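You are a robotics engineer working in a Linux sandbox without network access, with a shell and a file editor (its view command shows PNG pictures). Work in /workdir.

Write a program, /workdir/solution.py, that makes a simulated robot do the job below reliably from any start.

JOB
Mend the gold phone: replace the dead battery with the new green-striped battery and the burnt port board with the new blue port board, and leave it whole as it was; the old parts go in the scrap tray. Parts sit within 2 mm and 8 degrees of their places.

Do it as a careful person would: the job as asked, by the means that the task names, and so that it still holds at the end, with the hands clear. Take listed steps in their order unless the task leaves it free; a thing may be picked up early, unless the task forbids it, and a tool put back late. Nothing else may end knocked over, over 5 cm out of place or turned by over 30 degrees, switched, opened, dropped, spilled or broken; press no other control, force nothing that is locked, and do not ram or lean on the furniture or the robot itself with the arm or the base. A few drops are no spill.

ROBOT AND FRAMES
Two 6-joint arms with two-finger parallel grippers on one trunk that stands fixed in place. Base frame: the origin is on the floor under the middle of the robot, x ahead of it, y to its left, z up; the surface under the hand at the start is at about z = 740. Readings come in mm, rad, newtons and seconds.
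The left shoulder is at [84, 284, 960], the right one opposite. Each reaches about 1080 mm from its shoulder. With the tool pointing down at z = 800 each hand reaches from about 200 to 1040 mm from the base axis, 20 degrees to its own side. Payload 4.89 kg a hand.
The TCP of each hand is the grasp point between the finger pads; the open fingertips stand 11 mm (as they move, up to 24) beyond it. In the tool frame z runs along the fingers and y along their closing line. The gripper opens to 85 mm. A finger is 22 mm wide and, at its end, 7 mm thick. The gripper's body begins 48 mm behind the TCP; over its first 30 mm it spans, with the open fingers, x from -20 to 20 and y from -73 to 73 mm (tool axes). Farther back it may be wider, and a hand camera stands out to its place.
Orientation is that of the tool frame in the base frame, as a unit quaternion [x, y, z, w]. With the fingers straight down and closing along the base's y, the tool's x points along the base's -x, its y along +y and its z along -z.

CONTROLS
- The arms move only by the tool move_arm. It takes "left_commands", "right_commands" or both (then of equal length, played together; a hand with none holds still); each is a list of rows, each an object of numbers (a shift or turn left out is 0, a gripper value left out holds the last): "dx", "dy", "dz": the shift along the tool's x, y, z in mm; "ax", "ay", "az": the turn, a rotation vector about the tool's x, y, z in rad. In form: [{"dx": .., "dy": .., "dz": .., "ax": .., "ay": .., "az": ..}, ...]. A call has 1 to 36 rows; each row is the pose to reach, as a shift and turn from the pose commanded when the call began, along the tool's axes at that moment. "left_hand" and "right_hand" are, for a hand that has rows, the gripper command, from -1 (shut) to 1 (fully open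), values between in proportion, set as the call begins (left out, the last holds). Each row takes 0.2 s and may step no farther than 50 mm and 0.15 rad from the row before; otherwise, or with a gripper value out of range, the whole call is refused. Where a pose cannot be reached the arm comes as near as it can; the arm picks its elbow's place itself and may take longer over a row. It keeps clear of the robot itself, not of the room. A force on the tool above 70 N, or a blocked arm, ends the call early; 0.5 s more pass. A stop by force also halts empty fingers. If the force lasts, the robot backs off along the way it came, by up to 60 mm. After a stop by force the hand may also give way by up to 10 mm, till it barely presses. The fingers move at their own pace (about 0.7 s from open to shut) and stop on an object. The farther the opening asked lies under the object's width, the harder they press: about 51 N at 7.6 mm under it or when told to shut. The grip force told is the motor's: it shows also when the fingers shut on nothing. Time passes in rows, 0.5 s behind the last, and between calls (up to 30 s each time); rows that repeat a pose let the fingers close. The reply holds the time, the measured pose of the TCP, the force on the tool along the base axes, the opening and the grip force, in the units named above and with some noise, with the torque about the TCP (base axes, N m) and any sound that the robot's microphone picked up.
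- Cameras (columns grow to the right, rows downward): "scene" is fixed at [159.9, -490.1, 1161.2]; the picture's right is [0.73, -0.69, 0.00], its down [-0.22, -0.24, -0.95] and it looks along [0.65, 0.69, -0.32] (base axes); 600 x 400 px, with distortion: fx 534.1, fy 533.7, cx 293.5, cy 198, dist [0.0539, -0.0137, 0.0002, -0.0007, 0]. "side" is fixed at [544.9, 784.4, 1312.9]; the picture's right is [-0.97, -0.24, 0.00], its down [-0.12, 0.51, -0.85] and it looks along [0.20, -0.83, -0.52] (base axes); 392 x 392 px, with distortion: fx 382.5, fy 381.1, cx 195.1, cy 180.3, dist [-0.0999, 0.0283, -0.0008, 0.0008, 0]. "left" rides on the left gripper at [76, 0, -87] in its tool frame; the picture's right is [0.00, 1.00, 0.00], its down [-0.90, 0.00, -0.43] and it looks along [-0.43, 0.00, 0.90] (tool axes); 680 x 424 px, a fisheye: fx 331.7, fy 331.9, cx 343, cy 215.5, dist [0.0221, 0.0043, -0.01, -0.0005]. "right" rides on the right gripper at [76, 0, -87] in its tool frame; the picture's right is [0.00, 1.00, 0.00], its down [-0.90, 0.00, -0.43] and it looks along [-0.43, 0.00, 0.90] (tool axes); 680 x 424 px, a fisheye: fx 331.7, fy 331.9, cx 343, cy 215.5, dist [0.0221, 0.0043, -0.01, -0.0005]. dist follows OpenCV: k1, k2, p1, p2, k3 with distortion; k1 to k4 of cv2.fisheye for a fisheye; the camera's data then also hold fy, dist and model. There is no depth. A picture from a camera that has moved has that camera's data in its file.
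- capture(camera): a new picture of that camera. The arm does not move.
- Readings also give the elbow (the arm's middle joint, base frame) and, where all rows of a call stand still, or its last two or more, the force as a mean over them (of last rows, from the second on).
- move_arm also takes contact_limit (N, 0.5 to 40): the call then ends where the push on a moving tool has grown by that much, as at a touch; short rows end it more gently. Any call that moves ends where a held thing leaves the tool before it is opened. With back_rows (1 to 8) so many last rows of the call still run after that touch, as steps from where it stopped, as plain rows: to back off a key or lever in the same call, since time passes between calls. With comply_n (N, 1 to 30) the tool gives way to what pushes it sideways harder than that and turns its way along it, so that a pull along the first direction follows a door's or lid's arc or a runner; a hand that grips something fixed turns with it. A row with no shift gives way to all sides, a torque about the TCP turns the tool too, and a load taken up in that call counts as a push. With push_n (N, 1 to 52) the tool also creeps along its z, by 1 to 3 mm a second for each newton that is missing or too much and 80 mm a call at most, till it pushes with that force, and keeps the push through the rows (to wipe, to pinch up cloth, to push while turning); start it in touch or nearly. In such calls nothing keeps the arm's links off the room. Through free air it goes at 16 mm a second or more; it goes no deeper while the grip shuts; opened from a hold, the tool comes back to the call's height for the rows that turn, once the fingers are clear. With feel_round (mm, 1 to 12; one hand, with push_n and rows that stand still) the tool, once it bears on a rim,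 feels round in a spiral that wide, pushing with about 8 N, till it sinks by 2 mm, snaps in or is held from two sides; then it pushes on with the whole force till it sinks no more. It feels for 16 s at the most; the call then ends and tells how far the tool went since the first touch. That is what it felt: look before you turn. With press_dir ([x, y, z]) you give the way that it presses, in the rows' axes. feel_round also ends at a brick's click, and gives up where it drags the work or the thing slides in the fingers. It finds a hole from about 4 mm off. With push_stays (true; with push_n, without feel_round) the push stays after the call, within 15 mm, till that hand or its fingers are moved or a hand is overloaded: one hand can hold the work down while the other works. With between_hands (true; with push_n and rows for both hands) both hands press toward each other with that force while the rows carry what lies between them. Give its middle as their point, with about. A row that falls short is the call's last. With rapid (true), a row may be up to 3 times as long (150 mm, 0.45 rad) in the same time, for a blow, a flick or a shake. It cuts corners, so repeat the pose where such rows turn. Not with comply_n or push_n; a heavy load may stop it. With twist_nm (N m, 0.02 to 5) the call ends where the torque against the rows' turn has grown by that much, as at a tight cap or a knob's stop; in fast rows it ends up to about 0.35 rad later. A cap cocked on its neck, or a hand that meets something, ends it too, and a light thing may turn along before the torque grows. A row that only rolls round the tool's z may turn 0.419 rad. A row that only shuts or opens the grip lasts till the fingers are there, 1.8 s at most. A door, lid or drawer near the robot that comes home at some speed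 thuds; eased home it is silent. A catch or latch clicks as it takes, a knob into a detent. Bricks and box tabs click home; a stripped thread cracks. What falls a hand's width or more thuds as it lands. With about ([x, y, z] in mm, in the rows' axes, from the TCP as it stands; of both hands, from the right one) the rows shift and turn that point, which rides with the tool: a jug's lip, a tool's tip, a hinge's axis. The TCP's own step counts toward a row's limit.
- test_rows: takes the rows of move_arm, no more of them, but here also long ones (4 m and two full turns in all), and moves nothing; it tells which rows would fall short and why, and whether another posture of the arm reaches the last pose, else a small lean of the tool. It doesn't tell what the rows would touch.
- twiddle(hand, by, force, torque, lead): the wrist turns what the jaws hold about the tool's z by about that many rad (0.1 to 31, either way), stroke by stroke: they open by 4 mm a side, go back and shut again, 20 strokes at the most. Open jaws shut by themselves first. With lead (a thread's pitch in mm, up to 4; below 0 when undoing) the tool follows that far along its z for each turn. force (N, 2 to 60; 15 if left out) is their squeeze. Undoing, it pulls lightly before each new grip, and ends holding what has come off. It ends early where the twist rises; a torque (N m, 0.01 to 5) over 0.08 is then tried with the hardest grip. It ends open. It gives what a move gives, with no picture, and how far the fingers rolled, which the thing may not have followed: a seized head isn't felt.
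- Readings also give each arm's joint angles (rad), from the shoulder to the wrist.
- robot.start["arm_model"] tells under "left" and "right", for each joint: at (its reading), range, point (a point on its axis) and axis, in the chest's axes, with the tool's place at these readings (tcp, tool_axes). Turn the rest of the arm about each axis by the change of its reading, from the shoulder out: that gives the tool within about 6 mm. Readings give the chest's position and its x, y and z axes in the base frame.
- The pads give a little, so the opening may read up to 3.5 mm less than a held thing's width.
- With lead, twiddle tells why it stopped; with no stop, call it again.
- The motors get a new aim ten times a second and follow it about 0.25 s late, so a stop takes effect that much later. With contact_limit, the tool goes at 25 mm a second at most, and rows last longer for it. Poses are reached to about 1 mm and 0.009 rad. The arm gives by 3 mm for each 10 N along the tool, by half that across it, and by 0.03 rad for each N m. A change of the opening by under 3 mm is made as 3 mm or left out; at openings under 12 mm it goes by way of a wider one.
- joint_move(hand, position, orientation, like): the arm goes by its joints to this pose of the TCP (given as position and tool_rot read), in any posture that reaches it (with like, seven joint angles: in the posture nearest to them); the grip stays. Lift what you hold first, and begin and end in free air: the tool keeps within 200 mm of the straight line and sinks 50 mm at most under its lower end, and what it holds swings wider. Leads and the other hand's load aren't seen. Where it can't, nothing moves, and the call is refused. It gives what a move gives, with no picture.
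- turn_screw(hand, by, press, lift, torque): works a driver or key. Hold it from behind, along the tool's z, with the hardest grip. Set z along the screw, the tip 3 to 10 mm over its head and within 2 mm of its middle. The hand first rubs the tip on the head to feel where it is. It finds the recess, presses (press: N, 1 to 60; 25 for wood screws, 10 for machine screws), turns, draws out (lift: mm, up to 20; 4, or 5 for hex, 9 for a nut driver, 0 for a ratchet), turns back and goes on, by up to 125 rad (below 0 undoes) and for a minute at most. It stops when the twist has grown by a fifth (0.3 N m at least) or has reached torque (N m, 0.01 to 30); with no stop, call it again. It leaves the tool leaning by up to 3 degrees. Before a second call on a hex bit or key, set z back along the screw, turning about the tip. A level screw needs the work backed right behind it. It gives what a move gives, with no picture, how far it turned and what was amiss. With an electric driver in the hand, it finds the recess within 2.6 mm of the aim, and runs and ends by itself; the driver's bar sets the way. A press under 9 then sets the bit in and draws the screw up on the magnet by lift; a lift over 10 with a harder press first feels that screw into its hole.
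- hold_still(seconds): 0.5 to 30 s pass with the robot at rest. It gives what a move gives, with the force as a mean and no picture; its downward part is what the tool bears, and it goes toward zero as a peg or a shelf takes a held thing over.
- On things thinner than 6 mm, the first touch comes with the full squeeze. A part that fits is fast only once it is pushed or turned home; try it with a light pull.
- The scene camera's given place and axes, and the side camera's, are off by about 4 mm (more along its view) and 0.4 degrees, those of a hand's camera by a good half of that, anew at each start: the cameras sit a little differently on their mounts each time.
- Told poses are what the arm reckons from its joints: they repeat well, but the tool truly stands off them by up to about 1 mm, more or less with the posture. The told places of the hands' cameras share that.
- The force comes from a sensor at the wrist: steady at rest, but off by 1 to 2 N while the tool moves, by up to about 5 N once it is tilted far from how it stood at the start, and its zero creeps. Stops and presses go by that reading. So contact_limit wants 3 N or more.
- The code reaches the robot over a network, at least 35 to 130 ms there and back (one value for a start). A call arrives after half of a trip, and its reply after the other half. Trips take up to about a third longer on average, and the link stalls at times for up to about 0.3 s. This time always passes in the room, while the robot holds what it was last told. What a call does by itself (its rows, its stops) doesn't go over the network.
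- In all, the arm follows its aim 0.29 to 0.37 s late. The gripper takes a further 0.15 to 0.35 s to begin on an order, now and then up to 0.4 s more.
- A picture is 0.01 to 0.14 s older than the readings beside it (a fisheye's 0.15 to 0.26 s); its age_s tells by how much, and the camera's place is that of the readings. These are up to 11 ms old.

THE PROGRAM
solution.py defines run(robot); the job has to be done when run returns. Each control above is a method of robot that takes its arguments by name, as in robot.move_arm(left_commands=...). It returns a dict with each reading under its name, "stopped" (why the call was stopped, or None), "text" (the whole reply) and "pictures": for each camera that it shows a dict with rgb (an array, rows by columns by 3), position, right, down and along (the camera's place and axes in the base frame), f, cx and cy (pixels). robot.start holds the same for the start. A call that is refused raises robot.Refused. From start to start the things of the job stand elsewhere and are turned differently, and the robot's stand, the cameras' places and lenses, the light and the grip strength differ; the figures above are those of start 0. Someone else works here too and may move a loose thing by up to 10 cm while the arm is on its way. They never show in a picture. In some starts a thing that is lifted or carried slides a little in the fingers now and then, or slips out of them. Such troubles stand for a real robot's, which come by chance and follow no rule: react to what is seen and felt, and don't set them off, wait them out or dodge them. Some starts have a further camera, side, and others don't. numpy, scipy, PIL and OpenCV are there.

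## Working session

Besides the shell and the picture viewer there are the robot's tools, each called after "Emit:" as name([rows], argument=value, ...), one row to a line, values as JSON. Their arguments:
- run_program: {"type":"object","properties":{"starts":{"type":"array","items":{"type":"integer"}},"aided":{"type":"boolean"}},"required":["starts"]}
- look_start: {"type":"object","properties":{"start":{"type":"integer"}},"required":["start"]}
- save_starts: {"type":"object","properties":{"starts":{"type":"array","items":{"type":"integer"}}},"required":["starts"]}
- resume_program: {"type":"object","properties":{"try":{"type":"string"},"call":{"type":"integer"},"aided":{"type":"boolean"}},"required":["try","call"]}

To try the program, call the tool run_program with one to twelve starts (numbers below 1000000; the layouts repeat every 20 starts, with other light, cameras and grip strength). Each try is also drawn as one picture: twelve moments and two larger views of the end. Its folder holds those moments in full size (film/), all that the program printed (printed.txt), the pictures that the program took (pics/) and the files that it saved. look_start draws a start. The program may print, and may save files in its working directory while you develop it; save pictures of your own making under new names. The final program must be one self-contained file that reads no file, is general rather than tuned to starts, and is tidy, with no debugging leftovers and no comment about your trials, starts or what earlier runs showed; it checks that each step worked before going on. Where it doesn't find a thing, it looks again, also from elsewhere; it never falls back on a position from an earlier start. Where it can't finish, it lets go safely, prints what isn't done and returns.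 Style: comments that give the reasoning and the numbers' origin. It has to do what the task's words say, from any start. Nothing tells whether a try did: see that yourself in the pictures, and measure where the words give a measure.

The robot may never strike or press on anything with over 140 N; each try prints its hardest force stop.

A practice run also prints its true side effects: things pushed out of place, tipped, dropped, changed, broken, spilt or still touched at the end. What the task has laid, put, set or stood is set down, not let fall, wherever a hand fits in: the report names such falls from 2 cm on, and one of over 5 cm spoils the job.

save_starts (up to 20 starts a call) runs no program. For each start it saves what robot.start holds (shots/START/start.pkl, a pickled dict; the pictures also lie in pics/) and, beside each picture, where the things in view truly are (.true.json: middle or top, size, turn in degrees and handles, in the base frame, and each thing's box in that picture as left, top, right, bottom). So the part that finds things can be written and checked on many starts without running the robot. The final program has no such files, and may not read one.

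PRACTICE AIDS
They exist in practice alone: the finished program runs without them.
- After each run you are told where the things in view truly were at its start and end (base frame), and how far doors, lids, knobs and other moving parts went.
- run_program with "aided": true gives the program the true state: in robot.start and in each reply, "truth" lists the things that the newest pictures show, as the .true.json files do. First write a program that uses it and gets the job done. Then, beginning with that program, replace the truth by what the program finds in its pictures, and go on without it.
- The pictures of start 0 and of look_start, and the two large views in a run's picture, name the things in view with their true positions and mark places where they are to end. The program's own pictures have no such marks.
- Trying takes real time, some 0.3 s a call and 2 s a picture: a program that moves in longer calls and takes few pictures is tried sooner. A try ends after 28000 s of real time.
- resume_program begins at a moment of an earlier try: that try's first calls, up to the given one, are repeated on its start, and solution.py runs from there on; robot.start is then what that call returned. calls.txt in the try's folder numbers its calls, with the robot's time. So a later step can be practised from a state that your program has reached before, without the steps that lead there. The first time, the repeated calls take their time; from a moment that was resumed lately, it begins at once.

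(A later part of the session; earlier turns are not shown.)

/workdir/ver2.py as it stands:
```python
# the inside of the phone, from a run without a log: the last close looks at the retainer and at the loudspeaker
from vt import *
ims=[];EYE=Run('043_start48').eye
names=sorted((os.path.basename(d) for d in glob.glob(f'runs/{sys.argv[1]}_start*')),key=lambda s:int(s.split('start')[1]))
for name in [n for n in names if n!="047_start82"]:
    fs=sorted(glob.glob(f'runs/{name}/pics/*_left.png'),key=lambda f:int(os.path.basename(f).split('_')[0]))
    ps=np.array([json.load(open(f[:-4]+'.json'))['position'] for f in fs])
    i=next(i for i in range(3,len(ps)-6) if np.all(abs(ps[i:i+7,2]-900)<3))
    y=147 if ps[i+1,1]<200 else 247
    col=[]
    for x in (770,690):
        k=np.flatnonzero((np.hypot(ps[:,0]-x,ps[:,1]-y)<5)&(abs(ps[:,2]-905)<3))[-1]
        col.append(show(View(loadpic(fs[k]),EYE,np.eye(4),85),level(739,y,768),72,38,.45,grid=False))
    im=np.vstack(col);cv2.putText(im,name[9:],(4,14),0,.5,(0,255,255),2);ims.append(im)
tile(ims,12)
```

```bash
cd /workdir && PYTHONPATH=.:$PYTHONPATH python ver2.py 048; cmp solution.py tmp/solution_048.py && echo same; grep -n -i "DEV\|note(\|open(\|truth\|start [0-9]\|trial\|chaos\|log_" solution.py; python -m pyflakes solution.py 2>&1 | head; grep -h -i "hardest\|force stop" runs/048_start*/printed.txt | sort | uniq -c; sed -n 1,40p solution.py
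```

```text
same
python3.13: No module named pyflakes
"""Mend the gold phone: swap its dead battery and its burnt port board, and close it up again.

The left arm does the work, guided by its hand camera and by touch:
  1. It finds the phone, feels how high it lies and calibrates the camera on the closed shell.
  2. It lifts out the parts from the top down; the good ones go on bare mat, the old ones in the tray.
  3. It fits the new parts, puts the others back, and presses each till its clips snap.
Each step looks for its part afresh and checks its outcome. After a mishap it begins anew from
wherever the part has come to lie.

Lengths are in mm, angles in degrees and forces in N, unless a comment says otherwise.
"""
from collections import namedtuple
from itertools import product

import cv2
import numpy as np
from scipy.optimize import least_squares
from scipy.spatial.transform import Rotation


class Mishap(Exception):
    """A step did not work this time."""


class Trouble(Exception):
    """A step did not work, and trying again has not helped."""


# ---------------------------------------------------------------- poses (4 x 4, mm)

def pose_of(rotation, position):
    pose = np.eye(4)
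    pose[:3, :3], pose[:3, 3] = rotation, position
    return pose


def level(x, y, z, yaw=0.0):
    """A level frame at (x, y, z), turned by yaw degrees about the vertical."""
    return pose_of(Rotation.from_euler('z', yaw, degrees=True).as_matrix(), (x, y, z))
```

View /workdir/tmp/m.png

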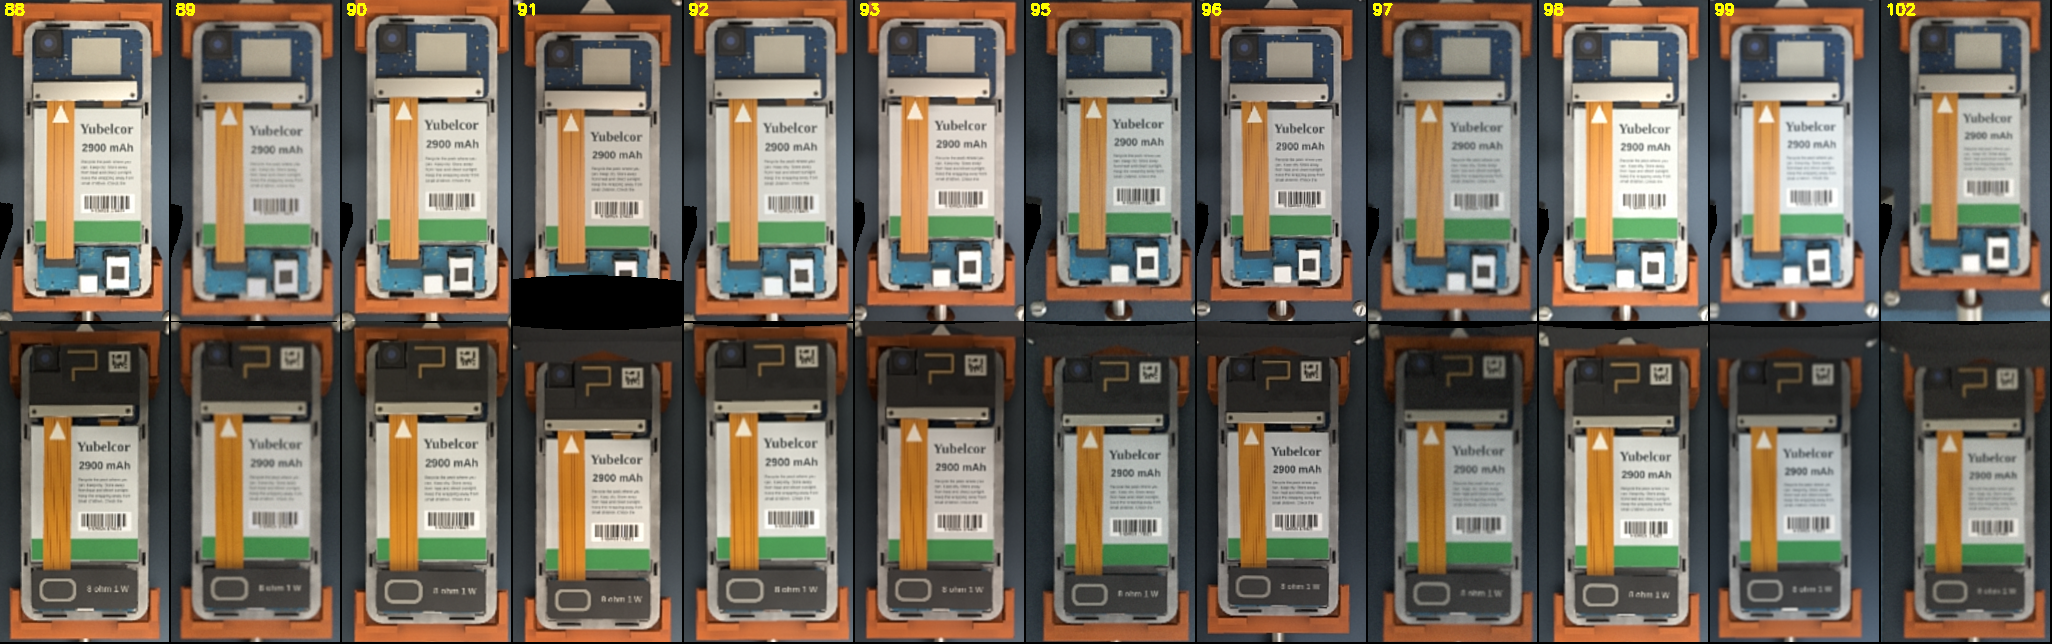

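View /workdir/runs/048_start89/film.png

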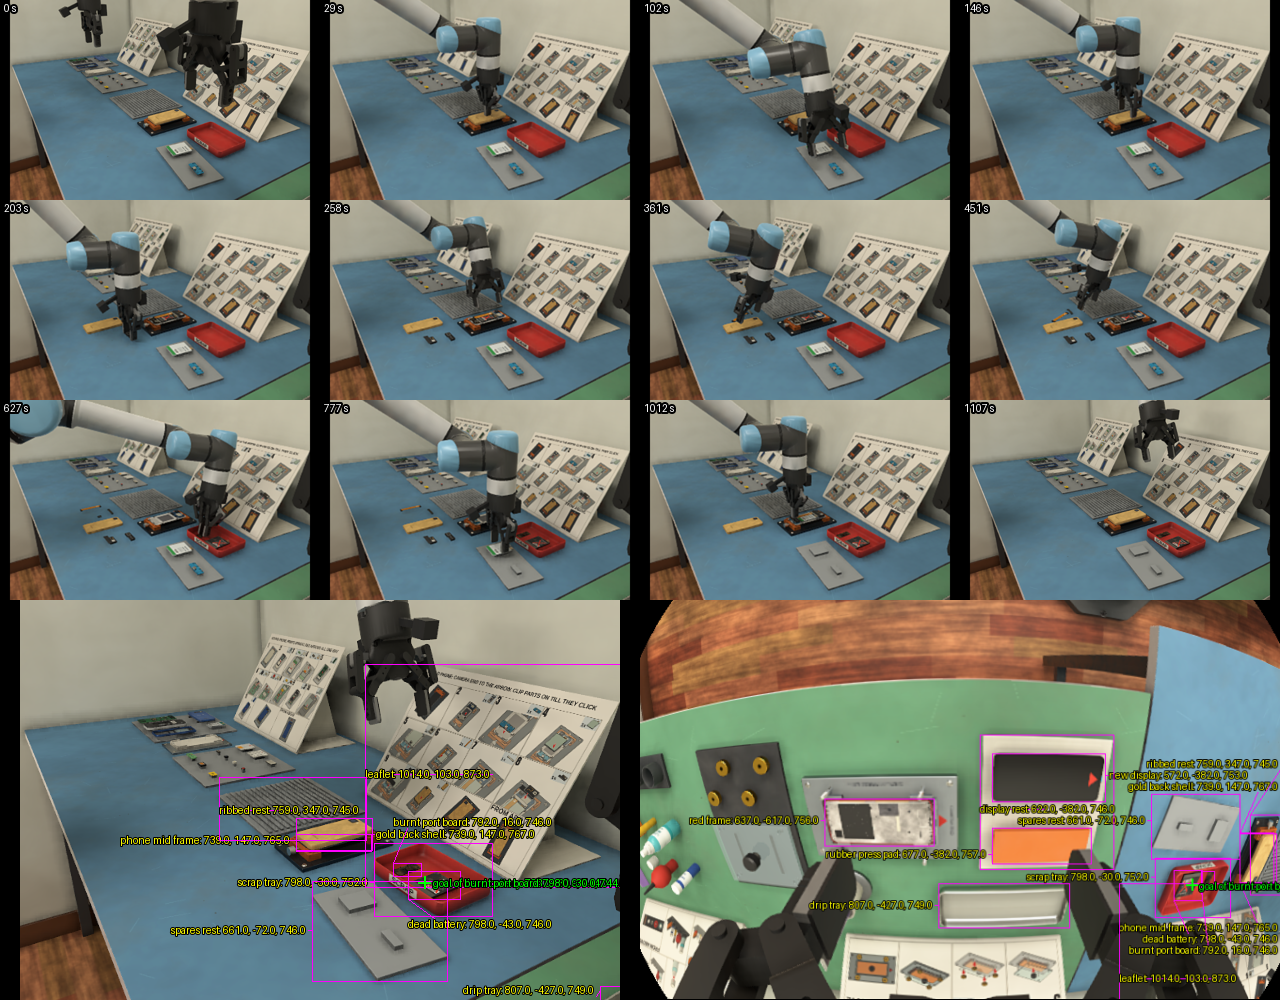

